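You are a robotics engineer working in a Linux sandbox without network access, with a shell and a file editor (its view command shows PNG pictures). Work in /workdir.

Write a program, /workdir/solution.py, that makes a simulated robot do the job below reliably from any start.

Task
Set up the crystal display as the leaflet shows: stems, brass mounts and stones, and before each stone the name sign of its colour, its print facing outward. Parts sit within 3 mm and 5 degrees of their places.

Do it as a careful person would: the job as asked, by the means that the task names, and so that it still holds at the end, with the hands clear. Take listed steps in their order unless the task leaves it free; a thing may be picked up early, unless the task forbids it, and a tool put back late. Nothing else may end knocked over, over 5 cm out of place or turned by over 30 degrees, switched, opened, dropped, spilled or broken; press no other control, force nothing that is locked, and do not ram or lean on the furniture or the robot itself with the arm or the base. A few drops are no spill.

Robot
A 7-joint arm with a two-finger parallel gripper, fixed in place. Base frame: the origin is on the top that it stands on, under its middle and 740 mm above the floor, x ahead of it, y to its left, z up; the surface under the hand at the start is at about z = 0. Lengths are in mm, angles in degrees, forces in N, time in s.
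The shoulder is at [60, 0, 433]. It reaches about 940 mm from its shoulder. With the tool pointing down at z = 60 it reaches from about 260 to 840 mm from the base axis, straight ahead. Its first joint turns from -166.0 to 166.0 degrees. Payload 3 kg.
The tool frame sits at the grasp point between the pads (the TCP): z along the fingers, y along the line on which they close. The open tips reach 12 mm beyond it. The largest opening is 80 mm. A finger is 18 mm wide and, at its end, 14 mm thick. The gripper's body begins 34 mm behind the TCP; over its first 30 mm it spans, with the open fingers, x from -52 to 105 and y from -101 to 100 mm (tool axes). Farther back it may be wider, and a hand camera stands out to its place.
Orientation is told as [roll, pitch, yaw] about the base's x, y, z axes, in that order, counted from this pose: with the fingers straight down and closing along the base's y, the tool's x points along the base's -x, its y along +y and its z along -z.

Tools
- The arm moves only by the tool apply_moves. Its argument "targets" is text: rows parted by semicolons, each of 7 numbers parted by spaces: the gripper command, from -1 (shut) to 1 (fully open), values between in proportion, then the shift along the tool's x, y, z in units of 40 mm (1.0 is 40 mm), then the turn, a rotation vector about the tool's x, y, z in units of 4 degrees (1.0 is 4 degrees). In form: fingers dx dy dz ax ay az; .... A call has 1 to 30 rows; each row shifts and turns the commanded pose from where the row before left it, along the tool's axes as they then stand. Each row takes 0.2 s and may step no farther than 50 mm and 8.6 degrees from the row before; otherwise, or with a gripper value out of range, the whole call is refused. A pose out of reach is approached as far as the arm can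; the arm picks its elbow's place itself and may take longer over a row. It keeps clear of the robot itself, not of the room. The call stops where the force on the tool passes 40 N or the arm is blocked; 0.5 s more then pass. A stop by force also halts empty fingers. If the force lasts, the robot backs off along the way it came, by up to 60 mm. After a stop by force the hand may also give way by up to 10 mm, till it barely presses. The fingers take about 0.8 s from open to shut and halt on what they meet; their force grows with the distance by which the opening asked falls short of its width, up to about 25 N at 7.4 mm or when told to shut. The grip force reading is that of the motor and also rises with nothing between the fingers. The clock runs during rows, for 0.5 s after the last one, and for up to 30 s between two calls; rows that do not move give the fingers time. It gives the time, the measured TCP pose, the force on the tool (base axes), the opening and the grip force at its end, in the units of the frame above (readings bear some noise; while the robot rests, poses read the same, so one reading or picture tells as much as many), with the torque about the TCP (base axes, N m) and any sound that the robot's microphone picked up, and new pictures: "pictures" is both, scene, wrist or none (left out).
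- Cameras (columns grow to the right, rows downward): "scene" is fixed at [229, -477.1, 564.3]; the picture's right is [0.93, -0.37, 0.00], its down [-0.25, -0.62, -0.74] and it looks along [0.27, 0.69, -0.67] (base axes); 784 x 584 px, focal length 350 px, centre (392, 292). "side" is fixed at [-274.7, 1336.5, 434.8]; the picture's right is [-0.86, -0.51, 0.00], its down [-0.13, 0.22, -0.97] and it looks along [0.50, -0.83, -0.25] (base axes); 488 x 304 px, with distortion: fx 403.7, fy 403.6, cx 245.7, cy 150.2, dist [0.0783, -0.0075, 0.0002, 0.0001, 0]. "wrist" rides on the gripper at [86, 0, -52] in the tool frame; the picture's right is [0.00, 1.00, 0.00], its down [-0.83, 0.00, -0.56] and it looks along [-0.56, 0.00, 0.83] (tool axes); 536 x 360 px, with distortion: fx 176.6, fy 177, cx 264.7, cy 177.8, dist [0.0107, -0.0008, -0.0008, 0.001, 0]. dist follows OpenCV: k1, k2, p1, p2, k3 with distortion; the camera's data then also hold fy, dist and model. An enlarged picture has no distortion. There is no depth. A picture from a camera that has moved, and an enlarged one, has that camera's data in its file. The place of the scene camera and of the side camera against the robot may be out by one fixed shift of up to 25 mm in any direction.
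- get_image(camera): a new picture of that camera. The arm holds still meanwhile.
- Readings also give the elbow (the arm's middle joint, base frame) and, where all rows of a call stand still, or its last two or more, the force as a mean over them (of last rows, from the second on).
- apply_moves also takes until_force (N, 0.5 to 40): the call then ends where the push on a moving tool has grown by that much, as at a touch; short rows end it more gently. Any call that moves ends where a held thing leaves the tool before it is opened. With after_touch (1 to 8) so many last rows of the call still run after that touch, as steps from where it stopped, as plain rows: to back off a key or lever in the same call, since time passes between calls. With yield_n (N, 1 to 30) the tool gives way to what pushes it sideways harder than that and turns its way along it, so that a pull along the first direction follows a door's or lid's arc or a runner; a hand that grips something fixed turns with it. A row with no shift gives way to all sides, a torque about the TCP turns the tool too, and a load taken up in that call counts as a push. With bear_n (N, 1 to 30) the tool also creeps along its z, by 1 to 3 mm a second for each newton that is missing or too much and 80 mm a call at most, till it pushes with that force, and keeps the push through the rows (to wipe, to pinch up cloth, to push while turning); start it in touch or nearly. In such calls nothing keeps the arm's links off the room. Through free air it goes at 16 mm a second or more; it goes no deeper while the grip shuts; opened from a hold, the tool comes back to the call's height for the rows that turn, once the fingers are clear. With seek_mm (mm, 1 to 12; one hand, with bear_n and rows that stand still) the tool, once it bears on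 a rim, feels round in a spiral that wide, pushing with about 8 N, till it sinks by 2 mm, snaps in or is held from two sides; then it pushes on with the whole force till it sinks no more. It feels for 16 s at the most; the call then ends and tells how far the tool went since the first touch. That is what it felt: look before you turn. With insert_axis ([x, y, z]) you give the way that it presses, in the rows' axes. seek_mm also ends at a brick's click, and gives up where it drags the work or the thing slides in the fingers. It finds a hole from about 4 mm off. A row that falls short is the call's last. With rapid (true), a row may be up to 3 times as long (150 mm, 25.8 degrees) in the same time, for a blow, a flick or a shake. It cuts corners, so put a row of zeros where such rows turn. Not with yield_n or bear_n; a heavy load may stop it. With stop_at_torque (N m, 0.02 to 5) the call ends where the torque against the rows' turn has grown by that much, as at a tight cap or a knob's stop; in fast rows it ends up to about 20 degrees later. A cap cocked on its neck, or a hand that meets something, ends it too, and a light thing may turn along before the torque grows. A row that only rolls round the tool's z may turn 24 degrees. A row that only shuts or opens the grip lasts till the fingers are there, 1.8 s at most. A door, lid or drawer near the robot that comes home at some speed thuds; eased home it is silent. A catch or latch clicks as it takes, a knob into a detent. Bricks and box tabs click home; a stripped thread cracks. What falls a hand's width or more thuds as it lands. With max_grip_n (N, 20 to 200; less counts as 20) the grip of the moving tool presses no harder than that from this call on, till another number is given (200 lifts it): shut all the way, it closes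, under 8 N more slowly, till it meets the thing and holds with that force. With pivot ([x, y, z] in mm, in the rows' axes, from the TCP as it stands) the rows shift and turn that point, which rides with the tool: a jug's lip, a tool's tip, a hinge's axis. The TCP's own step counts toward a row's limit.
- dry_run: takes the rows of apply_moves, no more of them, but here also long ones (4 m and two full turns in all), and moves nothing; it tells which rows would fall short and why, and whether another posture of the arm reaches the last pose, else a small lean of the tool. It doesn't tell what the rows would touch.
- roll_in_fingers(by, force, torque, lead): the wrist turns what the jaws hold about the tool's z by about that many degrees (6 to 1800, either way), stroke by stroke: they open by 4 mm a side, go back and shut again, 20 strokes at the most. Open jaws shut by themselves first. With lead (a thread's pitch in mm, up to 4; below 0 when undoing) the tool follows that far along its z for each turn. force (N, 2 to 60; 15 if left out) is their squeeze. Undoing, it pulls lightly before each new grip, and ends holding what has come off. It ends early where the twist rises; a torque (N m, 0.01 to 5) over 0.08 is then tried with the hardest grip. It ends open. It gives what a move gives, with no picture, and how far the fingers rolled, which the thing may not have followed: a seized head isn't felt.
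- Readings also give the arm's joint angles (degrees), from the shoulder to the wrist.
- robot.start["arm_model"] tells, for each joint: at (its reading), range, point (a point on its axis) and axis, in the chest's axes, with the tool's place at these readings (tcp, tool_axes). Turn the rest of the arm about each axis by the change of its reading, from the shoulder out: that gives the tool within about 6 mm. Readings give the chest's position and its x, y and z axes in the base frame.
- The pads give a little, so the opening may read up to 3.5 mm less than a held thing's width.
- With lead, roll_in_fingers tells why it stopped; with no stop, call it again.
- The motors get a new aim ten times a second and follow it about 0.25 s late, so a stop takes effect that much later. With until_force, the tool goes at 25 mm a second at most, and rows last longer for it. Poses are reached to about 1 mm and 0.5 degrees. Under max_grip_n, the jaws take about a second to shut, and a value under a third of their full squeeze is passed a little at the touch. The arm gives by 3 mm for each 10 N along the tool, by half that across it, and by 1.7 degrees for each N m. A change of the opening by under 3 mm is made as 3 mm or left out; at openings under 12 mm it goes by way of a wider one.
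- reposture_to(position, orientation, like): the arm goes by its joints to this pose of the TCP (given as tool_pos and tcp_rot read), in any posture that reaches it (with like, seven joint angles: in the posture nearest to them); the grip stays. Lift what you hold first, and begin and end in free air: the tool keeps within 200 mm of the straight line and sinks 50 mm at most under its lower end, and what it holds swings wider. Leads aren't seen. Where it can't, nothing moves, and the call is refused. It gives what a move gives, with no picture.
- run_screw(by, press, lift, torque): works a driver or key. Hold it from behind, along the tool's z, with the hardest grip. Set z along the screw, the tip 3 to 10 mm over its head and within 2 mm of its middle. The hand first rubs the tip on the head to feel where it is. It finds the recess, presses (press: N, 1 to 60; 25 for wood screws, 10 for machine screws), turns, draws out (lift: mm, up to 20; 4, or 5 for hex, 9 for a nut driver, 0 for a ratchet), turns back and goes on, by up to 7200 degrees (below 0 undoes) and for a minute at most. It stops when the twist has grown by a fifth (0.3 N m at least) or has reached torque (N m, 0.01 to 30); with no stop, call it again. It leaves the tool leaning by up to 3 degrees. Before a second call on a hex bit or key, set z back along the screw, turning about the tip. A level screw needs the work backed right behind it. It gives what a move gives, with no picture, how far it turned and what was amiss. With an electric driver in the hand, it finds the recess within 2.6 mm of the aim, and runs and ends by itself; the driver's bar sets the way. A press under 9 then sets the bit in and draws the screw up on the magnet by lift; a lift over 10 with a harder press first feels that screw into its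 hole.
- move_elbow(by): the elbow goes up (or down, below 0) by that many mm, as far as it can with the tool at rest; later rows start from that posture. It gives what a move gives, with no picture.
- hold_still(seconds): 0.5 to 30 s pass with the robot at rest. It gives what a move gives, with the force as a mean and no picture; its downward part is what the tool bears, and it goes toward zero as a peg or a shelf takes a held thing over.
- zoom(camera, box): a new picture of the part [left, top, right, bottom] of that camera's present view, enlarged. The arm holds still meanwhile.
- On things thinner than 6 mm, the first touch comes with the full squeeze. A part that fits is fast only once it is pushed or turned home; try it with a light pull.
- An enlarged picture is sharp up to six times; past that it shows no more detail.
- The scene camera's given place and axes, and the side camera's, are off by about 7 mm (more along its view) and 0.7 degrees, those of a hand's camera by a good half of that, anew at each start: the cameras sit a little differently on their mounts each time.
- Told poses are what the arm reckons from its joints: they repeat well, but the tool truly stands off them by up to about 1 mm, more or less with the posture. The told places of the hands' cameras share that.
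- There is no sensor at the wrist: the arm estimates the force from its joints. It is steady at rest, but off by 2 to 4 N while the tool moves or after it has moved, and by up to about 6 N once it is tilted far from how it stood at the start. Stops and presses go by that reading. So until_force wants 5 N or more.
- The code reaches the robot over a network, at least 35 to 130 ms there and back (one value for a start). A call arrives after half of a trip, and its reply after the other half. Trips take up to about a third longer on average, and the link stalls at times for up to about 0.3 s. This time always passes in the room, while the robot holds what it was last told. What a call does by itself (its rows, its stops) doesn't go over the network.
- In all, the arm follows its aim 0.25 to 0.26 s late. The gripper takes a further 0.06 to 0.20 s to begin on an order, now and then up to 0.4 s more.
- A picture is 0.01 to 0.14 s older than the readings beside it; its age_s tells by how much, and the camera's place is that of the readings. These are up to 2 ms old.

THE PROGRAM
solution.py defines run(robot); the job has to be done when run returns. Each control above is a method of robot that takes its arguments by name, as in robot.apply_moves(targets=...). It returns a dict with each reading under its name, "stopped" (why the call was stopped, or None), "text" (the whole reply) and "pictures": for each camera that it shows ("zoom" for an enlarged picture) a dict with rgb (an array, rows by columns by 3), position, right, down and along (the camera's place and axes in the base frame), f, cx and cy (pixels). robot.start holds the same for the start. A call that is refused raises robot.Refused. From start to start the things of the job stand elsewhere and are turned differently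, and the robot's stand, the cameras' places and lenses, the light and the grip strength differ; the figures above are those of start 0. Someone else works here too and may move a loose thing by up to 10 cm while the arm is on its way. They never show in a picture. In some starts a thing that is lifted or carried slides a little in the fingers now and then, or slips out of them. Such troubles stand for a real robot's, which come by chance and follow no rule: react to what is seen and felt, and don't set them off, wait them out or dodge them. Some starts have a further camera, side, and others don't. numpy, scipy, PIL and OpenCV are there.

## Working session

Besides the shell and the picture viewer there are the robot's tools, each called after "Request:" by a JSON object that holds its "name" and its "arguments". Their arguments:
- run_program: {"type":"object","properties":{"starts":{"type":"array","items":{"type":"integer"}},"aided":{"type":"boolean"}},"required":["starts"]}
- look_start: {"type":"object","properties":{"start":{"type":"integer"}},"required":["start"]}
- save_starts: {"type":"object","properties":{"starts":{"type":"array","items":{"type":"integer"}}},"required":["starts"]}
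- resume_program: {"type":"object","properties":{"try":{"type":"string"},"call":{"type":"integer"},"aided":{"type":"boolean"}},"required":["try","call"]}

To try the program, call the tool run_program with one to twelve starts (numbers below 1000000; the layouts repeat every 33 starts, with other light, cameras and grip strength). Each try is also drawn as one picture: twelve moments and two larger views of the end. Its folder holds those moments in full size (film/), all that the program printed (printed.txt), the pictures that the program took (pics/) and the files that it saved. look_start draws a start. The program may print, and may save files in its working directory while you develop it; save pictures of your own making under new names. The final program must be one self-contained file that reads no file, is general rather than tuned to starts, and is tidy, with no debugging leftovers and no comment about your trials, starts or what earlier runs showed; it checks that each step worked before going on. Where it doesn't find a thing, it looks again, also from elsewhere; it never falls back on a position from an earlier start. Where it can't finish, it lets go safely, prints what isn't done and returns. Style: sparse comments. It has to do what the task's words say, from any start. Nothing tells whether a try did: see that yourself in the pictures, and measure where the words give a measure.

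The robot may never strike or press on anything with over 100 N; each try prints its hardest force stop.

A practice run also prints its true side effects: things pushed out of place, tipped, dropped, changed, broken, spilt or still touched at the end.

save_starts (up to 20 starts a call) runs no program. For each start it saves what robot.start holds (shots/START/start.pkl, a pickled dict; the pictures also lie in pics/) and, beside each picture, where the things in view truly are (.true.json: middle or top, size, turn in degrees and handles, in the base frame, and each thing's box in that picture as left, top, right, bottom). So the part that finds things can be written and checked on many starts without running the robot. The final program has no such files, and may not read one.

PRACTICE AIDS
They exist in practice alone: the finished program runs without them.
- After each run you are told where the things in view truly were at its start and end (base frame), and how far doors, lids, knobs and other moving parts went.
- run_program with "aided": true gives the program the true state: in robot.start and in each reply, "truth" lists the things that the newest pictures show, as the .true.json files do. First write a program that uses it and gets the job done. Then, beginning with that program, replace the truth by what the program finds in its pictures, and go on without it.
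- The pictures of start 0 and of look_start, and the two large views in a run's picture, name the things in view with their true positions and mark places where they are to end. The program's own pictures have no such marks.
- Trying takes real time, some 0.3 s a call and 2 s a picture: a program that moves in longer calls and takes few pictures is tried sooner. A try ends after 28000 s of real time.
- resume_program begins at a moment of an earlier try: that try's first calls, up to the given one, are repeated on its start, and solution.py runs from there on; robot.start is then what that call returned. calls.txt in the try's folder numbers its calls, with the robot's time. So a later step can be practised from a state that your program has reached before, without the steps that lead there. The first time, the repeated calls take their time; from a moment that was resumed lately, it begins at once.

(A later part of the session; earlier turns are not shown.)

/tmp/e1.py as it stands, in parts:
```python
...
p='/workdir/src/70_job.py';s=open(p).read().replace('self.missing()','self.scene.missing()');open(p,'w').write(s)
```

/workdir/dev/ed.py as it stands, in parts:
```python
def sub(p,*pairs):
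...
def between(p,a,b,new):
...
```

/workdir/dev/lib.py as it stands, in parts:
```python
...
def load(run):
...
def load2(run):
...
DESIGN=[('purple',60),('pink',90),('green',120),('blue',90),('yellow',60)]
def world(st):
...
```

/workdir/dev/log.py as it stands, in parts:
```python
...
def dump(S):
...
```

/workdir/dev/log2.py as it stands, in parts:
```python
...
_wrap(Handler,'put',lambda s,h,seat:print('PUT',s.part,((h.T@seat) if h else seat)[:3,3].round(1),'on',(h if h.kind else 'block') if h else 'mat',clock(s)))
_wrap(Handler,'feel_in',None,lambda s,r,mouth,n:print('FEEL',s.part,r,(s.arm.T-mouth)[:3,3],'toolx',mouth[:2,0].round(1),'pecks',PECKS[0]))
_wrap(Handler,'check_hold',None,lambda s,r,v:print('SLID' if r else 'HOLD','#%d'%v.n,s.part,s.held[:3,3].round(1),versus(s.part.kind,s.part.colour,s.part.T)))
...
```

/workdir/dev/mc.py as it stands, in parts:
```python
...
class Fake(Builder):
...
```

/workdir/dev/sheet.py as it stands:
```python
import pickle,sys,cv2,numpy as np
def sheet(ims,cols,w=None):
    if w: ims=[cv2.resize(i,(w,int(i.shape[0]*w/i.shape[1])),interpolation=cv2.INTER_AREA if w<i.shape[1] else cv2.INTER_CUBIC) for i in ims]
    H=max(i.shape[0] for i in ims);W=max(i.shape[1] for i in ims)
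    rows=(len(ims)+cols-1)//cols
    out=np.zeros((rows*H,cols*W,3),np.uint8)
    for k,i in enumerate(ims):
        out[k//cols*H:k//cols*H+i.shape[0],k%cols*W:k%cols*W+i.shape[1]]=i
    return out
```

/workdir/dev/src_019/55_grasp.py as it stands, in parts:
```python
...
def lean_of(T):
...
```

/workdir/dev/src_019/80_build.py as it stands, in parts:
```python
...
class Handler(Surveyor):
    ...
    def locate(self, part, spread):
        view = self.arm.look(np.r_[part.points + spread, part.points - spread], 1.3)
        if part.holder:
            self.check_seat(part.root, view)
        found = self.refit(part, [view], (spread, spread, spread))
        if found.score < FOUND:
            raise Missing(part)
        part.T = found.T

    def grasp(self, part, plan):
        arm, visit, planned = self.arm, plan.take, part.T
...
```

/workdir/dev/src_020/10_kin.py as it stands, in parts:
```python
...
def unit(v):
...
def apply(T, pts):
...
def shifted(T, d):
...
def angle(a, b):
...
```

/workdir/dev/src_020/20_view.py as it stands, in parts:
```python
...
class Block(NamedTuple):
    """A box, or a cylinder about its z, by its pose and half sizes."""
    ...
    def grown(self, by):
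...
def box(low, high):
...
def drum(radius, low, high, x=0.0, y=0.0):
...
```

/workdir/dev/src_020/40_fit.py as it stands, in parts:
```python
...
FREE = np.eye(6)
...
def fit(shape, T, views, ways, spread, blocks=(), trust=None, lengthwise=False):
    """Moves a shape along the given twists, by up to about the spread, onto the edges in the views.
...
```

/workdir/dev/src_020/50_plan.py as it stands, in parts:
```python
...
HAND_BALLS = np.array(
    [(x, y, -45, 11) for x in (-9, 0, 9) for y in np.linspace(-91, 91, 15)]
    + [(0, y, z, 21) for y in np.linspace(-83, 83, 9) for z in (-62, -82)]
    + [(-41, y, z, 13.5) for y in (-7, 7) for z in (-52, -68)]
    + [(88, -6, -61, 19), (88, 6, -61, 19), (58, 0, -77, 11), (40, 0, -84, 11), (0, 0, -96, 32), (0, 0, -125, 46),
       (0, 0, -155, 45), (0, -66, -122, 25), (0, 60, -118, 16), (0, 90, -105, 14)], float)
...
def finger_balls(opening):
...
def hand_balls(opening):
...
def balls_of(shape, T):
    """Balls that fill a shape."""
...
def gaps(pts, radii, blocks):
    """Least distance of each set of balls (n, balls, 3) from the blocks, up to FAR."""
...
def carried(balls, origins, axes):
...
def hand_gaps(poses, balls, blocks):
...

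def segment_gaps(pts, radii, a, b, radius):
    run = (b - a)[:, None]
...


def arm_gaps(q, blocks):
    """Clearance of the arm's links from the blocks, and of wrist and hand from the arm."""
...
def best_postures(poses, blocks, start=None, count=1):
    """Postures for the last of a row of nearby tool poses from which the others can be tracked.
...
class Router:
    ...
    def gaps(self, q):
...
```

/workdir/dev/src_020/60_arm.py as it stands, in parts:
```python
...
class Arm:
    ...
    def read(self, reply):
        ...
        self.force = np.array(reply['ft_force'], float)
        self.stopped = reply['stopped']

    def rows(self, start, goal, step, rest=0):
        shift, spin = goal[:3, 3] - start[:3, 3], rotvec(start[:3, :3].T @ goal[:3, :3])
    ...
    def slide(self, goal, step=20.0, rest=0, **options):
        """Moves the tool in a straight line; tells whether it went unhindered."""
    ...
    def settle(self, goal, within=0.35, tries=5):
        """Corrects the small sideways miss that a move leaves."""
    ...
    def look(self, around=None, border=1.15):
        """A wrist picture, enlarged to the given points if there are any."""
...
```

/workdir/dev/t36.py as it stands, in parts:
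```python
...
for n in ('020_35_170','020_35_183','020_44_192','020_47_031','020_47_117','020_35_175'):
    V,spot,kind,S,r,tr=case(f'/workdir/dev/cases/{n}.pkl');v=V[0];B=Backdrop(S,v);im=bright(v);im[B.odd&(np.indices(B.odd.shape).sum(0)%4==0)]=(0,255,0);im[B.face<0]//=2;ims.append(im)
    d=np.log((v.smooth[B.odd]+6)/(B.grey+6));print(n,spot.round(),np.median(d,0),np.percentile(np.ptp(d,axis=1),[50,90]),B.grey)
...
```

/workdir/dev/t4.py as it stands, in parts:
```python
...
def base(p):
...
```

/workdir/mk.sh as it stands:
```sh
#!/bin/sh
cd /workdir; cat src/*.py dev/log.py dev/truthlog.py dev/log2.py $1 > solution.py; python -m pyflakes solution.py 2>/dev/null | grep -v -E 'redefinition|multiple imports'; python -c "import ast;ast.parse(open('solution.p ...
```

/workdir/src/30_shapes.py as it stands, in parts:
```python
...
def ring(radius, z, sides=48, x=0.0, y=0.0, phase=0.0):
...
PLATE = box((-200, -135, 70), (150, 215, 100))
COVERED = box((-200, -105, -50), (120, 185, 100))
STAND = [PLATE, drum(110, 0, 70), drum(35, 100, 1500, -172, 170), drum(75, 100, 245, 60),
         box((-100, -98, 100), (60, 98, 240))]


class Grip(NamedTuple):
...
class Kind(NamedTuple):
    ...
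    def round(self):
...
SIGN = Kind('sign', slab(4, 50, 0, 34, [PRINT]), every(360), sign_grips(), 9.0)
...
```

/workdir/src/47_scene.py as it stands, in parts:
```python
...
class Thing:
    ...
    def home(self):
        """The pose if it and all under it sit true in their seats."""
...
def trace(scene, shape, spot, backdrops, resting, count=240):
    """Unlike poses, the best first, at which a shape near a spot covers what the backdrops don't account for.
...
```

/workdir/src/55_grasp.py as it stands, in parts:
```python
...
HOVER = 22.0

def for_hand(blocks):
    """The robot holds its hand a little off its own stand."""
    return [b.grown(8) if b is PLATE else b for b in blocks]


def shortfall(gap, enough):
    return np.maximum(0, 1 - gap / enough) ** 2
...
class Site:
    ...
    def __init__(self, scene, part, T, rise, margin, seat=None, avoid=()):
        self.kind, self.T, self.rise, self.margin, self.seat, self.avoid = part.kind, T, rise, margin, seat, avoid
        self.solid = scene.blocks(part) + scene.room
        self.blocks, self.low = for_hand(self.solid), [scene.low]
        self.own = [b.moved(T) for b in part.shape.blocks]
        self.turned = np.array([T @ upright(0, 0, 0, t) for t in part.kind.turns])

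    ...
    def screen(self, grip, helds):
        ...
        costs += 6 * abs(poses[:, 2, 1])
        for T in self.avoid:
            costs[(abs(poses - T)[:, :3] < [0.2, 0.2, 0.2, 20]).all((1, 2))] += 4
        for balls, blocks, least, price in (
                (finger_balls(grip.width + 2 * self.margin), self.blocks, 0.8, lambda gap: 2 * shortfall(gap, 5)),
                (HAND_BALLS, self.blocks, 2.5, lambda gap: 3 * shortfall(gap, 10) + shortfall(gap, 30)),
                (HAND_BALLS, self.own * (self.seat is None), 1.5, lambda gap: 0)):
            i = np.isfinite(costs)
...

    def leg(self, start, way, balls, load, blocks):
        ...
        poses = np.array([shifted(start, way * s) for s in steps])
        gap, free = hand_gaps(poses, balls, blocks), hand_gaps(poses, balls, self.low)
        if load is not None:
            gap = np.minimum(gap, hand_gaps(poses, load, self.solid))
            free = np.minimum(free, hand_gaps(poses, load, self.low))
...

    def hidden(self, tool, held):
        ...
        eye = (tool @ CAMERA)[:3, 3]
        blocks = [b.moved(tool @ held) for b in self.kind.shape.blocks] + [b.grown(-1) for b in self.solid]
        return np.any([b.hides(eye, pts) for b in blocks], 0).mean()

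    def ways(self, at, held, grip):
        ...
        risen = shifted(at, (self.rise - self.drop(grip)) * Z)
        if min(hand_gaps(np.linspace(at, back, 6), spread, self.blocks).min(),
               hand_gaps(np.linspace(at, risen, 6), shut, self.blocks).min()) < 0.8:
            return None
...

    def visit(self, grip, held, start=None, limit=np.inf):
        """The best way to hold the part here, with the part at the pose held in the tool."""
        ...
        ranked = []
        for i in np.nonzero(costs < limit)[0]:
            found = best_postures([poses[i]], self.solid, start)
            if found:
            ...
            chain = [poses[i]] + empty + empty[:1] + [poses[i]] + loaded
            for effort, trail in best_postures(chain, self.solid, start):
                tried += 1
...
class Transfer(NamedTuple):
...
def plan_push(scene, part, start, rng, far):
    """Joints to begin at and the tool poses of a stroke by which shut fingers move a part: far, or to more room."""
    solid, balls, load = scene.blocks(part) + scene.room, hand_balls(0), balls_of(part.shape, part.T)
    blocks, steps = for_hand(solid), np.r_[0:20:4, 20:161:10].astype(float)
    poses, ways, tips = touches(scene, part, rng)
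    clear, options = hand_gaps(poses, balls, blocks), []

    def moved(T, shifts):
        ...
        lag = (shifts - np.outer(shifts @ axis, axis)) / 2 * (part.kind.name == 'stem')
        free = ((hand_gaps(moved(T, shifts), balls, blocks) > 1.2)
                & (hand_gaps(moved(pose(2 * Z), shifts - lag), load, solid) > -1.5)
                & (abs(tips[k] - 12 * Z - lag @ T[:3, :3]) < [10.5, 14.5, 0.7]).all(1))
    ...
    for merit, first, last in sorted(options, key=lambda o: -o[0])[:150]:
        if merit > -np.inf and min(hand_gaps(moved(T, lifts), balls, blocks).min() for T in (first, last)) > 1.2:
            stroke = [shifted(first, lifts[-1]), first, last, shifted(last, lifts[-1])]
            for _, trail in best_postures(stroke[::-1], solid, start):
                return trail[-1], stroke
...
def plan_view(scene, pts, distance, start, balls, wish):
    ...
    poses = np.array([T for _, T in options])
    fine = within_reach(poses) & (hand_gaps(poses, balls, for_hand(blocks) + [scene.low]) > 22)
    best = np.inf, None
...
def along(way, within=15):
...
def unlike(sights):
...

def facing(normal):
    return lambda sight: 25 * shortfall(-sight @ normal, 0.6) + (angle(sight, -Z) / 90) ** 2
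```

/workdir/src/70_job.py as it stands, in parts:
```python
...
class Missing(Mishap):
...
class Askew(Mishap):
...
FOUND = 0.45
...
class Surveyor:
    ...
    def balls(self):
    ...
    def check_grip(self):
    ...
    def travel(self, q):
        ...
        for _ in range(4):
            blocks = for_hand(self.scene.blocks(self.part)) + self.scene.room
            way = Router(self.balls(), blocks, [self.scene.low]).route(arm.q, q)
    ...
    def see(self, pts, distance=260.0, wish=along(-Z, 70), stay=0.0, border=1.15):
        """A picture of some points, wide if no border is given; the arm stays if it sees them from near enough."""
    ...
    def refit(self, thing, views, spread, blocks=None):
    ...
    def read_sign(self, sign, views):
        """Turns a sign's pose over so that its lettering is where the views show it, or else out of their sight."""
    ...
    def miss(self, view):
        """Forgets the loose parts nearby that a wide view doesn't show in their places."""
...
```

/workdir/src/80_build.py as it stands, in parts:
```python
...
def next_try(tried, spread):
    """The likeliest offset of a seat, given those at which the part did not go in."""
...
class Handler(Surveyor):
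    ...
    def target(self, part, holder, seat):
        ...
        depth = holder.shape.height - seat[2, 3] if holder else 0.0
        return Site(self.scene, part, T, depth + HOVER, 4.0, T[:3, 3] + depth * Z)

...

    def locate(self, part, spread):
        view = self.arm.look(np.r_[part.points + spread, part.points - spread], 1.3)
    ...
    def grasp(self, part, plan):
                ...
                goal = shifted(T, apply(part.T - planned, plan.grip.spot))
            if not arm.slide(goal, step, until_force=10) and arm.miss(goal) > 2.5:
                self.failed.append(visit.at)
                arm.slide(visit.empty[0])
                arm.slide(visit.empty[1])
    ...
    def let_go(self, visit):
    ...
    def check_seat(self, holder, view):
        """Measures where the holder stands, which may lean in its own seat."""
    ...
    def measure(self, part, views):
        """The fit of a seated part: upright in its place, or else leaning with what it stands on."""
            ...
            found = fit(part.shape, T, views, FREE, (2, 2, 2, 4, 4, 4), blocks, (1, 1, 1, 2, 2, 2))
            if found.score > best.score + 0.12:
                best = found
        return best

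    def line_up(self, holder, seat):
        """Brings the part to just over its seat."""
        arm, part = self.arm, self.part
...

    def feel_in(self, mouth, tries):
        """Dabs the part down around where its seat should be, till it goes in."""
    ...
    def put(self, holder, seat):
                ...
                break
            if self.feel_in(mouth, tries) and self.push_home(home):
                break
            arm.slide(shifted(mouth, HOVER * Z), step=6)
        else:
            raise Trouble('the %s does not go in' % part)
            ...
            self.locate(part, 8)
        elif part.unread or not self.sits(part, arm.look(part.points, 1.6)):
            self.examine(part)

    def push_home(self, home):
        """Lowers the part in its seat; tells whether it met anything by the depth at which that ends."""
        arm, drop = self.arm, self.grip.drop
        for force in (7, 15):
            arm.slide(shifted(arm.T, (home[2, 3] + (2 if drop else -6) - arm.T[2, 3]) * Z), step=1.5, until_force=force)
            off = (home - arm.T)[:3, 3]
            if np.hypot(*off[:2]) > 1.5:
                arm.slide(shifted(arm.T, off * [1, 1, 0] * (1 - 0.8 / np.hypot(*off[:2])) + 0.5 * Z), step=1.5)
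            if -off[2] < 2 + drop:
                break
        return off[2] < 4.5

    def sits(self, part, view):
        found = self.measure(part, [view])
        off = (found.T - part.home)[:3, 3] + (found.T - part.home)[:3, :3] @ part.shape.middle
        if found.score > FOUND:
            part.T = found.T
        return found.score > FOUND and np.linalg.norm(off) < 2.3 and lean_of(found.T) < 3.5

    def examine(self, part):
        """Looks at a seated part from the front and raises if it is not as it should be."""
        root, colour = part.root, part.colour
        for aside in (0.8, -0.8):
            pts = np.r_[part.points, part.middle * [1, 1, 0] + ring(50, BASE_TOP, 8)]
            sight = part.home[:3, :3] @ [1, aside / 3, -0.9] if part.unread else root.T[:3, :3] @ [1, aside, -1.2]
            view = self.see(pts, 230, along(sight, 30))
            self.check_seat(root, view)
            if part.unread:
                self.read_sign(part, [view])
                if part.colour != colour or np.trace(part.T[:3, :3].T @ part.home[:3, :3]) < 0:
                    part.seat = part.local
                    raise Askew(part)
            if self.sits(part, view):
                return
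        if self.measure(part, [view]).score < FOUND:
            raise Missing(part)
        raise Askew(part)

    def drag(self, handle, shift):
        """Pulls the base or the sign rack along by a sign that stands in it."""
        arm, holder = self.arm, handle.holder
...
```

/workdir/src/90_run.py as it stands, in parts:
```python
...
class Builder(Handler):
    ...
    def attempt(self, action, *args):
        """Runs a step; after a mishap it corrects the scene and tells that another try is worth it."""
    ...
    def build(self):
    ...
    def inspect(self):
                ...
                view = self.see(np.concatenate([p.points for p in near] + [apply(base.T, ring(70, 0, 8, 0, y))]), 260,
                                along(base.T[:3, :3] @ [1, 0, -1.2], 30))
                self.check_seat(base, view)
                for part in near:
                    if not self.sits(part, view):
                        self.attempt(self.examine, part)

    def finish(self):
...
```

```bash
cd /workdir; cat > dev/t45.py <<'E'
from lib import *
rows=pickle.load(open('/tmp/dry.pkl','rb'))
G=[]
for T,way,op,g,i,ball,nc,text in rows:
    f=lambda B,b:hand_gaps([T],B,[b])[0]
    FB=np.concatenate([finger_balls(o) for o in (0,40,80)])
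    G.append([f(HAND_BALLS,PLATE),f(FB,PLATE),f(HAND_BALLS,STAND[3]),f(FB,STAND[3]),f(hand_balls(op),STAND[4]),op,nc])
G=np.array(G)
for a,b,c in ((8,8,27),(3,3,27),(0,0,27),(2,2,27),(5,5,27)):
    M=G[:,:5]-[a,b,c,c,0]-[2.5,.8,2.5,.8,2.5];m=M.min(1);k=M.argmin(1)
    print(a,b,c,'missed',(m>0).sum(),'of',len(m),'pct',np.percentile(m,[10,50,90]).round(1),[np.sort(m[(m>0)&(k==j)]).round().astype(int).tolist() for j in range(5)])
for op in (12,50):
    s=(G[:,5]==op)&(G[:,2]>30)&(G[:,0]>G[:,1]+3);print(op,np.sort(G[s,1]).round())
s=(G[:,2]>30)&(G[:,0]<G[:,1]-5);print(np.sort(G[s,0]).round())
E
python dev/t45.py; sed -n 110,203p src/50_plan.py
```

```text
8 8 27 missed 8 of 222 pct [-15.7 -10.6  -3.5] [[1, 7, 14], [], [0, 4, 30], [3], [26]]
3 3 27 missed 24 of 222 pct [-13.9  -6.9   0.4] [[0, 3, 6, 12, 19], [0, 0, 0, 1, 1, 1, 1, 1, 1, 1, 1, 2, 2], [0, 2, 4, 30], [3], [26]]
0 0 27 missed 40 of 222 pct [-13.   -4.9   2.9] [[0, 1, 1, 1, 2, 2, 2, 3, 6, 9, 15, 22], [0, 0, 1, 1, 1, 1, 2, 3, 3, 3, 3, 3, 4, 4, 4, 4, 4, 4, 4, 4, 5, 5], [0, 2, 4, 30], [3], [26]]
2 2 27 missed 27 of 222 pct [-13.2  -6.2   1.3] [[0, 1, 4, 7, 13, 20], [1, 1, 1, 1, 1, 2, 2, 2, 2, 2, 2, 2, 2, 3, 3], [0, 2, 4, 30], [3], [26]]
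5 5 27 missed 10 of 222 pct [-14.1  -8.3  -1.5] [[1, 4, 10, 17], [0], [0, 4, 30], [3], [26]]
12 [-5. -3. -3. -2. -1. -1. -0. -0. -0.  1.  3.  4.  5.  5.  6. 35. 36. 42.]
50 [-14. -12.  -6.  -5.  -5.  -2.  -1.  -1.   0.   0.   1.   1.   2.   2.   2.   4.   4.   4.   4.   4.   5.   5.   5.   5.   5.   5.  56.]
[-8. -7. -6. -6. -6. -6. -5. -5. -5. -5. -5. -5. -5. -4. -4. -4. -4. -4. -4. -4. -3. -3. -3. -3. -3. -3. -3. -3. -3. -2. -2. -2. -2. -2. -2. -2. -2. -2. -2.
 -1. -1. -1. -1. -1. -1. -1. -1. -1. -1. -1. -0.  0.  1.  1.  1.  2.  2.  2.  3.  3.  4.  4.  5.  6.  8. 11. 17. 24. 24. 45.]
    for k, T in enumerate(poses):
        miss = 0
        if k:
            q, miss = track(q, T)
        gap = arm_gaps(q, blocks)
        keep = (miss < 0.5) & (joint_room(q).min(1) > 2.5) & (gap > 8)
        if not keep.any():
            return []
        cost = np.maximum(cost, posture_costs(q) + 2 * np.maximum(0, 1 - gap / 40) ** 2)[keep]
        q, trail = q[keep], np.concatenate([trail, q[:, None]], 1)[keep]
    cost = cost + (abs(trail[:, -1] - trail[:, 0]).max(1) / 50) ** 2
    if start is not None:
        cost = cost + abs(q - start) @ [1, 1, 1, 1, 1, 1, 0.5] / 400
    picks = []
    for i in np.argsort(cost):
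        if len(picks) < count and all(abs(q[i] - t[-1]).max() > 30 for _, t in picks):
            picks.append((cost[i], trail[i]))
    return picks


class Router:
    """Finds ways through joint space that keep arm, hand and load off the blocks."""

    def __init__(self, balls, blocks, below):
        self.balls, self.blocks = balls, blocks + below
        self.rng = np.random.default_rng(1)

    def gaps(self, q):
        p, R = link_frames(q)
        hand = gaps(carried(self.balls, p[:, 6], R[:, 6]), self.balls[:, 3], self.blocks)
        lean = R[:, 6, 2, 2]
        return np.where(lean > 0.3, -1, np.minimum(hand, arm_gaps(q, self.blocks)))

    def clear(self, a, b):
        q = np.linspace(a, b, int(abs(b - a) @ [0.9, 0.9, 0.7, 0.7, 0.3, 0.3, 0.15]) + 3)
        need = np.full(len(q), self.margin)
        for end, gap in self.ends:
            need = np.minimum(need, gap - 1.5 + 0.6 * abs(q - end).max(1))
        return all((self.gaps(q[k::4]) >= need[k::4]).all() for k in (2, 0, 1, 3) if k < len(q))

    def lifted(self, q, height):
        T = tool_pose(q)
        for z in np.arange(T[2, 3] + 40, height + 39, 40):
            T[2, 3] = z
            inward = T[:3, 3] - SHOULDER
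            T[:2, 3] += unit(inward[:2]) * np.clip(400 - np.hypot(*inward[:2]), -1, 1) * 12
            higher, miss = track(q, T)
            if miss[0] < 30:
                q = np.clip(higher[0], JOINT_MIN + 3, JOINT_MAX - 3)
        return q

    def route(self, start, goal):
        self.ends = [(q, self.gaps(q)[0]) for q in (start, goal)]
        for self.margin in (22.0, 12.0):
            for height in (0, 130, 190, 250, 320, 400):
                way = [start, self.lifted(start, height), self.lifted(goal, height), goal]
                if all(self.clear(a, b) for a, b in zip(way, way[1:])):
                    return self.shortened(way)
            way = self.explore(start, goal)
            if way:
                return self.shortened(way)
        return None

    def explore(self, start, goal):
        trees = [[(start, None)], [(goal, None)]]
        for k in range(260):
            mix = self.rng.uniform()
            aim = mix * start + (1 - mix) * goal + self.rng.normal(0, 1, 7) * [25, 25, 25, 25, 30, 30, 20]
            aim = np.clip(aim, JOINT_MIN + 5, JOINT_MAX - 5)
            tips = []
            for tree in trees[::1 if k % 2 else -1]:
                node = min(tree, key=lambda n: abs(n[0] - aim).sum())
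                reach = min(1, (400 if tips else 30) / max(abs(aim - node[0]).max(), 1e-6))
                aim = node[0] + reach * (aim - node[0])
                if not self.clear(node[0], aim):
                    break
                tree.append((aim, node))
                tips.append(tree[-1])
            if len(tips) == 2:
                halves = [[], []]
                for half, node in zip(halves, tips[::1 if k % 2 else -1]):
                    while node:
                        half.append(node[0])
                        node = node[1]
                return halves[0][::-1] + halves[1][1:]
        return None

    def shortened(self, way):
        short, i = [way[0]], 0
        while i < len(way) - 1:
            i = next(j for j in range(len(way) - 1, i, -1) if j == i + 1 or self.clear(way[i], way[j]))
            if abs(way[i] - short[-1]).max() > 1e-6:
                short.append(way[i])
        return short
```

```bash
cd /workdir; cat dev/mc.py; cat dev/ed.py; ls dev | tr '\n' ' '
```

```text
from lib import *
from multiprocessing import Pool
# mc.py kind n [seed0] : kinematic trial of the recovery planning after a random drop
class Fake(Builder):
    def __init__(s,S):
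        s.scene=S;s.rng=np.random.default_rng(0);s.part=s.grip=s.held=None;s.lost=[];s.failed=[];s.last_seen={};s.log=[]
        s.arm=type('A',(),dict(q=SURVEY.copy(),T=tool_pose(SURVEY),opening=0))()
    def take(s,part,plan):
        part.holder=part.seat=None;s.part=part;s.grip=plan.grip;s.held=plan.held;s.arm.q=plan.take.q_loaded;s.arm.T=tool_pose(s.arm.q);s.cost=plan.cost;part.T=s.arm.T@s.held
    def put(s,holder,seat):
        p=s.part;s.part=None;p.holder,p.seat,p.local=holder,seat if holder else None,seat
        if lean_of(seat)>30:
            p.T=rest(s.scene,p.kind,seat[:3,:3],p.middle)
        s.log.append('%s%s>%s(%.0f)'%('' if p is s.victim else '*',p.kind.name[:3],'bed' if lean_of(seat)>30 else 'mat' if not holder else 'goal' if holder.root is s.scene.base else 'rack',s.cost))
    def push(s,part,far=False):
        q,st=plan_push(s.scene,part,s.arm.q,s.rng,far)
        if not st: s.log.append('nopush');return False
        d=(st[2]-st[1])[:3,3];a=part.T[:3,2]
        if part.kind.name=='stem': d=d-(d-a*(d@a))/2
        part.T=rest(s.scene,part.kind,part.T[:3,:3],part.middle+d);s.log.append('push%.0f'%np.linalg.norm(d));return True
    def drag(s,h,shift): h.holder.T=shifted(h.holder.T,shift);s.log.append('drag')
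def rest(S,kind,R,p):
    sh=kind.shape;l=lean_of(R)
    if kind is MOUNT and 30<l<130: R=turn(unit(np.cross(Z,R[:,2])),69-l)@R
    elif kind.name=='stone' and kind.round and l>30: R=turn(unit(np.cross(Z,R[:,2])),94-l)@R
    else: R=laid_down(sh,Rotation.from_matrix(R[None])).as_matrix()[0]
    T=pose(p,R)@pose(-sh.middle);T=shifted(T,(S.top_under(p)-apply(T,sh.points)[:,2].min())*Z)
    return T@upright(0,0,0,np.degrees(np.arctan2(T[2,1],T[2,0]))*kind.round)
def setup(name,seed):
    rng=np.random.default_rng(seed);S=world(int(rng.integers(20)));B=Fake(S)
    for p in S.parts: p.seat=p.local if p.holder else None
    B.places=places_of(DESIGN);k={'sign':0,'stem':5,'mount':10,'stone':15}[name]+rng.integers(5)
    for pl in B.places[:k]:
        p=B.spare(pl.kind,pl.colour)[0];p.holder,p.seat,p.local=B.holder(pl),pl.seat,pl.seat;pl.part=p
    pl=B.places[k];c=B.spare(pl.kind,pl.colour);p=B.victim=c[rng.integers(len(c))];a=p.middle;b=(B.holder(pl).T@pl.seat)[:3,3];p.holder=p.seat=None
    others=S.blocks(p)+S.room
    for _ in range(1000):
        at=a+(b-a)*rng.uniform()**1.5+rng.normal(0,40,3);R=turn(Z,rng.uniform(0,360))@turn(Y,90)@turn(Z,rng.choice([0,180]) if name=='sign' else rng.uniform(0,360))
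        if name=='mount' and rng.random()<.2: R=turn(Y,180)
        p.T=rest(S,p.kind,R,at)
        ok=lambda T:hand_gaps([pose(Z)],balls_of(p.shape,T),others)[0]>0 and S.on_mat(T[:3,3],20)
        if ok(p.T): break
    if name!='sign' and p.T[2,3]<19 and rng.random()<.6:
        d=unit(np.cross(p.T[:3,2],Z)+1e-9)*rng.choice([-1,1])
        for step in range(150):
            opts=[shifted(pose(p.middle,turn(Z,t))@pose(-p.middle)@p.T,d) for t in ((0,2,-2) if name=='stem' else (0,))];opts=[T for T in opts if ok(T)]
            if not opts: break
            p.T=opts[0]
    return S,B,p,pl
def one(a):
    S,B,p,pl=setup(*a);t=time.time();where=p.middle.round().astype(int).tolist();rel=apply(inv(S.base.T),p.middle).round().astype(int).tolist()[:2]
    n=B.places.index(pl)//5*5+5;B.search=lambda *a:False
    for _ in range(3):
        for k in range(0,n,5):
            if time.time()-t<400: B.complete(B.places[k:k+5])
    done=all(q.part for q in B.places[:n]);log=[l for l in B.log if not(l[0]=='*' and 'goal' in l)]
    r='%s %s%d %s base%s %s %.0fs'%('ok  ' if done else 'FAIL',a[0],a[1],where,rel,' '.join(log)[:110],time.time()-t)
    open('/tmp/mc.log','a').write(r+'\n');return r
if __name__=='__main__':
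    seeds=eval(sys.argv[2]);out=Pool(2).map(one,[(k,s) for k in sys.argv[1].split(',') for s in seeds],1)
    hard=[o for o in out if o[0]=='F' or '*' in o or o.count('push')>3 or 'other' in o];print('\n'.join(hard))
    print(len(out),'cases; fails',sum(o[0]=='F' for o in out),'direct',sum(o.count('>')==1 and 'push' not in o for o in out),'pushed',sum('push' in o for o in out))
    open('/tmp/mc.txt','w').write('\n'.join(out))
def sub(p,*pairs):
    p='/workdir/'+(p if '/' in p else 'src/'+p);s=open(p).read()
    for a,b in zip(pairs[::2],pairs[1::2]):
        assert s.count(a)==1,(s.count(a),a)
        s=s.replace(a,b)
    open(p,'w').write(s)
def between(p,a,b,new):
    p='/workdir/'+(p if '/' in p else 'src/'+p);s=open(p).read();i=s.index(a);j=s.index(b,i) if b else len(s)
    open(p,'w').write(s[:i]+new+s[j:])
a.png addcases.py b.png cases chk.py dims.py dims2.py drops.py e10.py e11.py e2.py e3.py e30.py e31.py e4.py e5.py e6.py e7.py e8.py e9.py ed.py k0.py lib.py log.py log2.py mc.py mkworlds.py pfit.py rep.sh scores.py sheet.py show.py show2.py src_019 src_020 t1.py t10.py t11.py t12.py t13.py t14.py t15.py t16.py t17.py t18.py t19.py t2.py t20.py t21.py t22.py t23.py t24.py t25.py t26.py t27.py t28.py t29.py t3.py t30.py t31.py t32.py t33.py t34.py t35.py t36.py t37.py t38.py t4.py t40.py t41.py t42.py t43.py t44.py t45.py t5.py t6.py t7.py t8.py t9.py tri.py truthlog.py worlds.pkl x1.py 
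```

```bash
cd /workdir; cp -r src dev/src_023; cat > /tmp/p1.py <<'E'
import sys;sys.path.insert(0,'/workdir/dev')
from ed import *
sub('30_shapes.py','''STAND = [PLATE, drum(110, 0, 70), drum(35, 100, 1500, -172, 170), drum(75, 100, 245, 60),
         box((-100, -98, 100), (60, 98, 240))]
''','''STAND = [PLATE, drum(110, 0, 70), drum(35, 100, 1500, -172, 170), drum(75, 100, 245, 60),
         box((-100, -98, 100), (60, 98, 240))]
GUARDED = [PLATE.grown(5), drum(103, 100, 270, 60)]
''')
sub('50_plan.py','''def segment_gaps(''','''def free_gaps(poses, balls, blocks):
    """Like hand_gaps, with the zone round its stand that the robot keeps its hand out of, as if that were open."""
    return np.minimum(hand_gaps(poses, balls, blocks), hand_gaps(poses, hand_balls(80), GUARDED))


def segment_gaps(''',
'''        hand = gaps(carried(self.balls, p[:, 6], R[:, 6]), self.balls[:, 3], self.blocks)
        lean = R[:, 6, 2, 2]
        return np.where(lean > 0.3, -1, np.minimum(hand, arm_gaps(q, self.blocks)))
''','''        poses = np.zeros((len(p), 4, 4))
        poses[:, :3, :3], poses[:, :3, 3] = R[:, 6], p[:, 6]
        least = np.minimum(free_gaps(poses, self.balls, self.blocks), arm_gaps(q, self.blocks))
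        return np.where(poses[:, 2, 2] > 0.3, -1, least)
''')
sub('55_grasp.py','''def for_hand(blocks):
    """The robot holds its hand a little off its own stand."""
    return [b.grown(8) if b is PLATE else b for b in blocks]


''','',
'''        self.solid = scene.blocks(part) + scene.room
        self.blocks, self.low = for_hand(self.solid), [scene.low]
''','''        self.blocks, self.low = scene.blocks(part) + scene.room, [scene.low]
''',
'''        for T in self.avoid:
            costs[(abs(poses - T)[:, :3] < [0.2, 0.2, 0.2, 20]).all((1, 2))] += 4
''','''        for T, price in self.avoid:
            costs[(abs(poses - T)[:, :3] < [0.2, 0.2, 0.2, 20]).all((1, 2))] += price
''',
'''                (HAND_BALLS, self.own *''','''                (hand_balls(80), GUARDED, 1.0, lambda gap: 3 * shortfall(gap, 10)),
                (HAND_BALLS, self.own *''',
'''gap, free = hand_gaps(poses, balls, blocks), hand''','''gap, free = free_gaps(poses, balls, blocks), hand''',
'''hand_gaps(poses, load, self.solid))''','''hand_gaps(poses, load, self.blocks))''',
'''[b.grown(-1) for b in self.solid]''','''[b.grown(-1) for b in self.blocks]''',
'''min(hand_gaps(np.linspace(at, back, 6), spread, self.blocks).min(),
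               hand_gaps(''','''min(free_gaps(np.linspace(at, back, 6), spread, self.blocks).min(),
               free_gaps(''',
'''best_postures([poses[i]], self.solid, start)''','''best_postures([poses[i]], self.blocks, start)''',
'''best_postures(chain, self.solid, start)''','''best_postures(chain, self.blocks, start)''',
'''    solid, balls, load = scene.blocks(part) + scene.room, hand_balls(0), balls_of(part.shape, part.T)
    blocks, steps = for_hand(solid), np.r_[0:20:4, 20:161:10].astype(float)
''','''    blocks, balls, load = scene.blocks(part) + scene.room, hand_balls(0), balls_of(part.shape, part.T)
    steps = np.r_[0:20:4, 20:161:10].astype(float)
''',
'''clear, options = hand_gaps(poses, balls, blocks), []''','''clear, options = free_gaps(poses, balls, blocks), []''',
'''free = ((hand_gaps(moved(T, shifts)''','''free = ((free_gaps(moved(T, shifts)''',
'''shifts - lag), load, solid)''','''shifts - lag), load, blocks)''',
'''min(hand_gaps(moved(T, lifts)''','''min(free_gaps(moved(T, lifts)''',
'''best_postures(stroke[::-1], solid, start)''','''best_postures(stroke[::-1], blocks, start)''',
'''(hand_gaps(poses, balls, for_hand(blocks) + [scene.low]) > 22)''','''(free_gaps(poses, balls, blocks + [scene.low]) > 22)''',
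'''def facing(normal):
    return lambda sight: 25 * shortfall(-sight @ normal, 0.6) + (angle(sight, -Z) / 90) ** 2''',
'''def facing(*normals):
    return lambda sight: 25 * shortfall(max(-sight @ n for n in normals), 0.6) + (angle(sight, -Z) / 90) ** 2''')
sub('70_job.py','''blocks = for_hand(self.scene.blocks(self.part)) + self.scene.room''','''blocks = self.scene.blocks(self.part) + self.scene.room''')
sub('60_arm.py','''        self.stopped = reply['stopped']
''','''        self.stopped = reply['stopped']
        self.short = 'out of reach' in reply.get('text', '')
''')
sub('80_build.py','''depth + HOVER, 4.0, T[:3, 3] + depth * Z)''','''depth + HOVER, 4.0, T[:3, 3] + depth * Z, self.failed)''',
'''    def locate(self, part, spread):''','''    def avoid(self, visit):
        """Makes a tool pose that did not work less welcome, or rules it out if the arm fell short of it."""
        self.failed.append((visit.at, np.inf if self.arm.short else 4.0))

    def locate(self, part, spread):''',
'''arm.miss(goal) > 2.5:
                self.failed.append(visit.at)''','''arm.miss(goal) > 2.5:
                self.avoid(visit)''',
'''            self.failed.append(visit.at)
            self.let_go(visit)''','''            self.avoid(visit)
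            self.let_go(visit)''',
'''                self.failed.append(visit.at)
                arm.slide(shifted(visit.loaded''','''                self.avoid(visit)
                arm.slide(shifted(visit.loaded''')
between('80_build.py','    def feel_in(','    def put(','''    def dab(self, aim, floor):
        """Lowers the part from a pose till it meets something or the tool is down at the floor."""
        arm = self.arm
        if not arm.slide(aim, step=6, until_force=8) and arm.miss(aim) > 3:
            return None
        arm.settle(aim)
        start = arm.T
        arm.slide(shifted(start, (floor - start[2, 3]) * Z), step=0.8, until_force=6)
        self.check_grip()
        return start

    def feel_in(self, mouth, home, tries):
        """Dabs the part down around where its seat should be, till it goes home."""
        arm, tried, rim = self.arm, [], mouth[2, 3]
        across = unit(np.cross(Z, mouth[:3, 1]))
        axes = np.stack([across, np.cross(Z, across)])
        if self.grip.drop and self.dab(shifted(mouth, 5 * across + 3 * Z), rim - 4) is not None:
            rim = arm.T[2, 3] + 0.3
            arm.slide(shifted(arm.T, 2.5 * Z), step=2.5)
        for _ in range(tries):
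            aim = shifted(mouth, next_try(tried, (1.1, 0.7)) @ axes + (rim + 2 - mouth[2, 3]) * Z)
            start = self.dab(aim, rim - 3.5)
            if start is None or (arm.short and rim - arm.T[2, 3] < 2.5):
                break
            tried.append(axes @ (start - mouth)[:3, 3])
            if rim - arm.T[2, 3] > 1.6:
                rim = max(rim - 1.2, arm.T[2, 3] + 1)
                if self.push_home(home):
                    return True
            arm.slide(shifted(arm.T, max(rim + 2 - arm.T[2, 3], 2) * Z), step=2.5)
        return False

''')
sub('80_build.py','''            if self.feel_in(mouth, tries) and self.push_home(home):
                break
            arm.slide(shifted(mouth, HOVER * Z), step=6)
''','''            if self.feel_in(mouth, home, tries):
                break
            self.avoid(visit)
            arm.slide(shifted(mouth, HOVER * Z), step=6)
''','''        elif part.unread or not self.sits(part, arm.look(part.points, 1.6)):
            self.examine(part)
''','''        else:
            self.confirm(part, arm.look(part.points, 1.6))
''')
between('80_build.py','    def push_home(','    def drag(','''    def push_home(self, home):
        """Lowers the part in its seat; tells whether it ends at the depth at which it should."""
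        arm, drop = self.arm, self.grip.drop
        for force in (7, 15):
            arm.slide(shifted(arm.T, (home[2, 3] + (2 if drop else -6) - arm.T[2, 3]) * Z), step=1.5, until_force=force)
            off = (home - arm.T)[:3, 3]
            jammed = arm.stopped and -off[2] > 2.5 + drop
            if np.hypot(*off[:2]) > 1.5:
                arm.slide(shifted(arm.T, off * [1, 1, 0] * (1 - 0.8 / np.hypot(*off[:2])) + 0.5 * Z), step=1.5)
            if not jammed:
                return off[2] < 4.5
        return False

    def sits(self, part, view):
        """Whether a view shows a part in its seat, rather than askew, riding high or gone."""
        found = self.measure(part, [view])
        if part.kind.name != 'stone':
            blocks = self.scene.blocks(part)
            low = fit(part.shape, part.home, [view], FREE[:3], (2, 2, 1), blocks, (0.6, 0.6, 0.2), True)
            high = fit(part.shape, shifted(part.home, 6 * Z), [view], FREE[:4], (1, 2, 4, 12), blocks, (0.6, 1, 3, 8), True)
            if high.score > max(low.score + 0.04, FOUND):
                found = high
        off = apply(found.T, part.shape.middle) - apply(part.home, part.shape.middle)
        if found.score > FOUND:
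            part.T = found.T
        return found.score > FOUND and np.linalg.norm(off) < 2.3 and lean_of(found.T) < 3.5

    def confirm(self, part, view):
        """Makes sure of a seated part; a sign that is seen edge-on looks much like its empty slot."""
        edge_on = part.kind is SIGN and abs(unit(part.middle - view.eye) @ part.home[:3, 0]) < 0.35
        if part.unread or edge_on or not self.sits(part, view):
            self.examine(part)

    def examine(self, part):
        """Looks at a seated part aslant and raises if it is not as it should be."""
        root, colour, sights = part.root, part.colour, []
        pts = np.r_[part.points, part.middle * [1, 1, 0] + ring(50, root.shape.height, 8)]
        fronts = [-part.home[:3, 0]] + [part.home[:3, 0]] * (not part.unread)
        aslant = facing(*fronts) if part.kind is SIGN else lambda sight: 6 * shortfall(angle(sight, -Z), 40)
        for _ in range(2):
            view = self.see(pts, 230, lambda sight: aslant(sight) + unlike(sights)(sight))
            sights.append(part.middle - view.eye)
            self.check_seat(root, view)
            if part.unread:
                self.read_sign(part, [view])
                if part.colour != colour or np.trace(part.T[:3, :3].T @ part.home[:3, :3]) < 0:
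                    part.seat = part.local
                    raise Askew(part)
            if self.sits(part, view):
                return
        if max(self.measure(part, [view]).score, self.refit(part, [view], (1, 1, 1)).score) < FOUND:
            raise Missing(part)
        raise Askew(part)

''')
sub('90_run.py','''                                along(base.T[:3, :3] @ [1, 0, -1.2], 30))
                self.check_seat(base, view)
                for part in near:
                    if not self.sits(part, view):
                        self.attempt(self.examine, part)
''','''                                facing(-base.T[:3, 0], base.T[:3, 0]))
                self.check_seat(base, view)
                for part in near:
                    self.attempt(self.confirm, part, view)
''')
sub('dev/log2.py',"lambda s,r,mouth,n:","lambda s,r,mouth,home,n:")
E
python /tmp/p1.py; sed -n 1,92p src/47_scene.py
```

```text
# ---------------------------------------------------------------- what stands where

class Thing:
    """A shape at a pose, which is counted from its holder if it sits in one."""

    def __init__(self, shape, T, kind=None, colour=None, holder=None):
        self.shape, self.kind, self.colour = shape, kind, colour
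        self.holder, self.local, self.seat = holder, T, T if holder else None
        self.origin, self.trials, self.unread = [], 0, False

    @property
    def root(self):
        return self.holder.root if self.holder else self

    @property
    def home(self):
        """The pose if it and all under it sit true in their seats."""
        return self.holder.home @ self.seat if self.holder else self.local

    @property
    def fallen(self):
        return lean_of(self.T) > 30 or (not self.holder and (self.T[2, 3] > 5 or self.kind.name in ('sign', 'stem')))

    def rests_on(self, other):
        return self is other or bool(self.holder and self.holder.rests_on(other))

    @property
    def T(self):
        return self.holder.T @ self.local if self.holder else self.local

    @T.setter
    def T(self, T):
        self.local = inv(self.holder.T) @ T if self.holder else T

    @property
    def blocks(self):
        return [b.moved(self.T) for b in self.shape.blocks]

    @property
    def points(self):
        return apply(self.T, self.shape.points)

    @property
    def middle(self):
        return apply(self.T, self.shape.middle)

    def __str__(self):
        size = '%d mm ' % self.shape.height if self.kind.name == 'stem' else ''
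        return size + (self.colour + ' ' if self.colour else '') + self.kind.name


def hue_and_chroma(rgb, grey):
    level = np.float32((rgb + 6) / (grey + 6))
    hue = cv2.cvtColor(level.reshape(-1, 1, 3), cv2.COLOR_RGB2HSV)[:, 0, 0].reshape(level.shape[:-1])
    return hue, np.ptp(np.log(level), axis=-1)


def hue_misses(hue):
    return abs(wrap(np.asarray(hue)[..., None] - np.array(list(HUES.values()))))


def silhouette(shape, T, view, corner=(0, 0), size=None):
    mask = np.zeros((view.size if size is None else size)[::-1], np.uint8)
    for body in shape.bodies:
        uv = np.int32(8 * (view.project(apply(T, body)) - corner))
        cv2.fillConvexPoly(mask, cv2.convexHull(uv), 1, shift=3)
    return mask > 0


def ways_in(axes, T, picks):
    """Twists of a thing at T that shift it along, or turn it about, the axes of another frame."""
    rel = inv(axes) @ T
    R, p = rel[:3, :3], rel[:3, 3]
    ways = np.block([[R, np.zeros((3, 3))], [np.radians(np.cross(np.eye(3), p)) @ R, R]])
    return ways[picks]


def level_ways(shape, T):
    return ways_in(pose(apply(T, shape.middle)), T, [0, 1, 5])


def may_be(kind, colour, seen):
    """Whether a part can show that colour; brass counts as yellow."""
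    return seen == colour or (seen == 'yellow' and kind.name != 'stone')


class Blob(NamedTuple):
    view: View
    mask: np.ndarray
    filled: np.ndarray
```

```bash
cd /workdir; cat > dev/t46.py <<'E'
from lib import *
import random,collections
from multiprocessing import Pool
def one(r):
    V,err,sc,F=load2(r)[:4];out=[];rnd=random.Random(0)
    for f in F:
        if f[1]=='measure' and len(f[5])==3 and 'STONE' not in f[2] and rnd.random()<(.7 if 'SIGN' in f[2] else .3):
            v=V[f[0]];v.T=f[9];v.eye=f[9][:3,3];shape=eval(f[2]);home=f[3];blocks=[Block(*b) for b in f[8]]
            a=fit(shape,home,[v],FREE[:3],(2,2,1),blocks,(0.6,0.6,0.2))
            low=fit(shape,home,[v],FREE[:3],(2,2,1),blocks,(0.6,0.6,0.2),True)
            high=fit(shape,shifted(home,6*Z),[v],FREE[:4],(1,2,4,12),blocks,(0.6,1,3,8),True)
            d=apply(high.T,shape.middle)-apply(home,shape.middle)
            out.append((f[2][:4],r,f[0],a.score,low.score,high.score,d[2],lean_of(high.T),abs(unit(home[:3,3]-v.eye)@home[:3,0]),np.linalg.norm((a.T-low.T)[:3,3])))
    return out
if __name__=='__main__':
    res=sum(Pool(2).map(one,[r.split('/')[1] for r in sorted(glob.glob('runs/023_*'))],1),[]);pickle.dump(res,open('/tmp/m.pkl','wb'))
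    for k in ('SIGN','STEM','MOUN'):
        R=[x for x in res if x[0]==k];print(k,len(R),'score',np.percentile([x[3] for x in R],[1,5,25,50]).round(2),'lengthwise',np.percentile([x[4] for x in R],[1,5,25,50]).round(2),'shift',np.percentile([x[9] for x in R],[50,90,99]).round(2))
        for x in R:
            if x[5]>x[4]+.04 and (x[6]>2 or x[7]>3.5): print('  ',x[1][-2:],x[2],np.round(x[3:9],2))
E
time python dev/t46.py
```

```text
SIGN 200 score [0.24 0.46 0.62 0.72] lengthwise [0.23 0.46 0.64 0.73] shift [0.07 0.67 1.69]
   33 50 [0.57 0.64 0.72 3.59 8.32 0.02]
   36 31 [0.77 0.72 0.86 9.65 0.53 0.01]
   36 32 [0.65 0.78 0.83 4.91 2.37 0.01]
   37 64 [0.7  0.65 0.7  3.27 0.24 0.15]
   37 70 [0.23 0.22 0.27 9.37 0.29 0.35]
   38 48 [0.72 0.77 0.86 8.01 9.23 0.  ]
   39 33 [ 0.64  0.73  0.77  6.48 11.14  0.  ]
   39 35 [ 0.52  0.36  0.46  9.16 14.85  0.01]
   39 36 [ 0.39  0.47  0.57  2.9  12.17  0.  ]
   39 39 [ 0.76  0.7   0.74 12.76 11.62  0.  ]
   41 57 [0.46 0.47 0.55 4.83 0.49 0.26]
   41 66 [ 0.16  0.17  0.24  0.43 12.09  0.22]
   42 76 [0.75 0.73 0.8  5.15 4.35 0.  ]
   43 32 [0.76 0.69 0.84 8.18 0.96 0.01]
   43 33 [0.73 0.8  0.85 2.88 1.8  0.02]
   43 36 [0.7  0.76 0.81 6.14 0.33 0.  ]
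   45 43 [ 0.74  0.74  0.81  6.65 11.82  0.01]
   45 47 [0.73 0.75 0.79 3.65 8.73 0.02]
   46 47 [0.55 0.65 0.75 3.48 0.21 0.  ]
STEM 58 score [0.   0.51 0.66 0.7 ] lengthwise [0.   0.57 0.69 0.74] shift [0.03 0.14 0.76]
   36 106 [0.5  0.57 0.63 6.97 0.08 0.26]
MOUN 56 score [0.57 0.62 0.69 0.72] lengthwise [0.57 0.62 0.68 0.72] shift [0.02 0.04 0.08]
real	0m40.770s
user	1m18.296s
sys	0m1.453s
```

```bash
cd /workdir; cat > /tmp/p2.py <<'E'
import sys;sys.path.insert(0,'/workdir/dev')
from ed import *
sub('80_build.py','''            if found.score > best.score + 0.12:
                best = found
        return best
''','''            if found.score > best.score + 0.12:
                ray = views[0].eye - apply(found.T, part.shape.middle)
                sunk = max(0.0, apply(part.home - found.T, part.shape.middle)[2])
                best = found._replace(T=shifted(found.T, sunk * ray / ray[2]))
        return best
''','''rather than askew, riding high or gone."""''','''rather than askew or riding high; None if it isn't there."""''',
'''        off = apply(found.T, part.shape.middle) - apply(part.home, part.shape.middle)
        if found.score > FOUND:
            part.T = found.T
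        return found.score > FOUND and np.linalg.norm(off) < 2.3 and lean_of(found.T) < 3.5
''','''        if found.score < FOUND:
            return None
        part.T = found.T
        return np.linalg.norm(apply(found.T - part.home, part.shape.middle)) < 2.3 and lean_of(found.T) < 3.5
''','''                    part.seat = part.local
                    raise Askew(part)
            if self.sits(part, view):
                return
        if max(self.measure(part, [view]).score, self.refit(part, [view], (1, 1, 1)).score) < FOUND:
            raise Missing(part)
        raise Askew(part)
''','''                    break
            verdicts.append(self.sits(part, view))
            if verdicts[-1]:
                return
        if verdicts == [None, None]:
            raise Missing(part)
        part.seat = part.local
        raise Askew(part)
''','''root, colour, sights = part.root, part.colour, []''','''root, colour, sights, verdicts = part.root, part.colour, [], []''')
E
python /tmp/p2.py; cat > dev/fb.py <<'E'
from mc import *
# whole builds, planning only
def whole(st):
    S=world(st);B=Fake(S);B.victim=None;t=time.time()
    for p in S.parts: p.seat=p.local if p.holder else None
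    B.take_stock=lambda:DESIGN;B.inspect=lambda:None;B.search=lambda *a:False
    B.build();log=[l.lstrip('*') for l in B.log]
    return '%s %2d %s %.0fs'%('ok  ' if all(q.part for q in B.places) else 'FAIL',st,' '.join(l.replace('>goal','') for l in log if 'goal' not in l or int(l.split('(')[1][:-1])>6),time.time()-t)
if __name__=='__main__':
    print('\n'.join(Pool(2).map(whole,eval(sys.argv[1]),1)))
E
time python dev/fb.py 'range(20)'
```

```text
ok    0 sig(7) sig(8) 59s
ok    1 sig(7) sig(8) sig(8) 72s
ok    2  24s
ok    3  39s
ok    4 sig(20) sig(7) sig(7) sig(10) 57s
ok    5 mou>mat(6) 42s
ok    6 mou(7) 37s
ok    7 sto>mat(3) sto(7) 33s
FAIL  8 nopush sig(7) sig(8) sig(9) nopush nopush nopush nopush nopush nopush nopush nopush nopush 79s
ok    9 sig(11) sig(9) 65s
ok   10  39s
ok   11  28s
ok   12  24s
ok   13 sig(8) sig(7) 32s
ok   14 sig(10) 32s
ok   15 sig(7) sig(9) 69s
ok   16 drag sig(7) 44s
ok   17 sig(8) mou(7) 49s
ok   18 drag sig(10) drag mou(7) 85s
ok   19 sig(7) 37s
real	7m55.917s
user	15m34.876s
sys	0m2.430s
```

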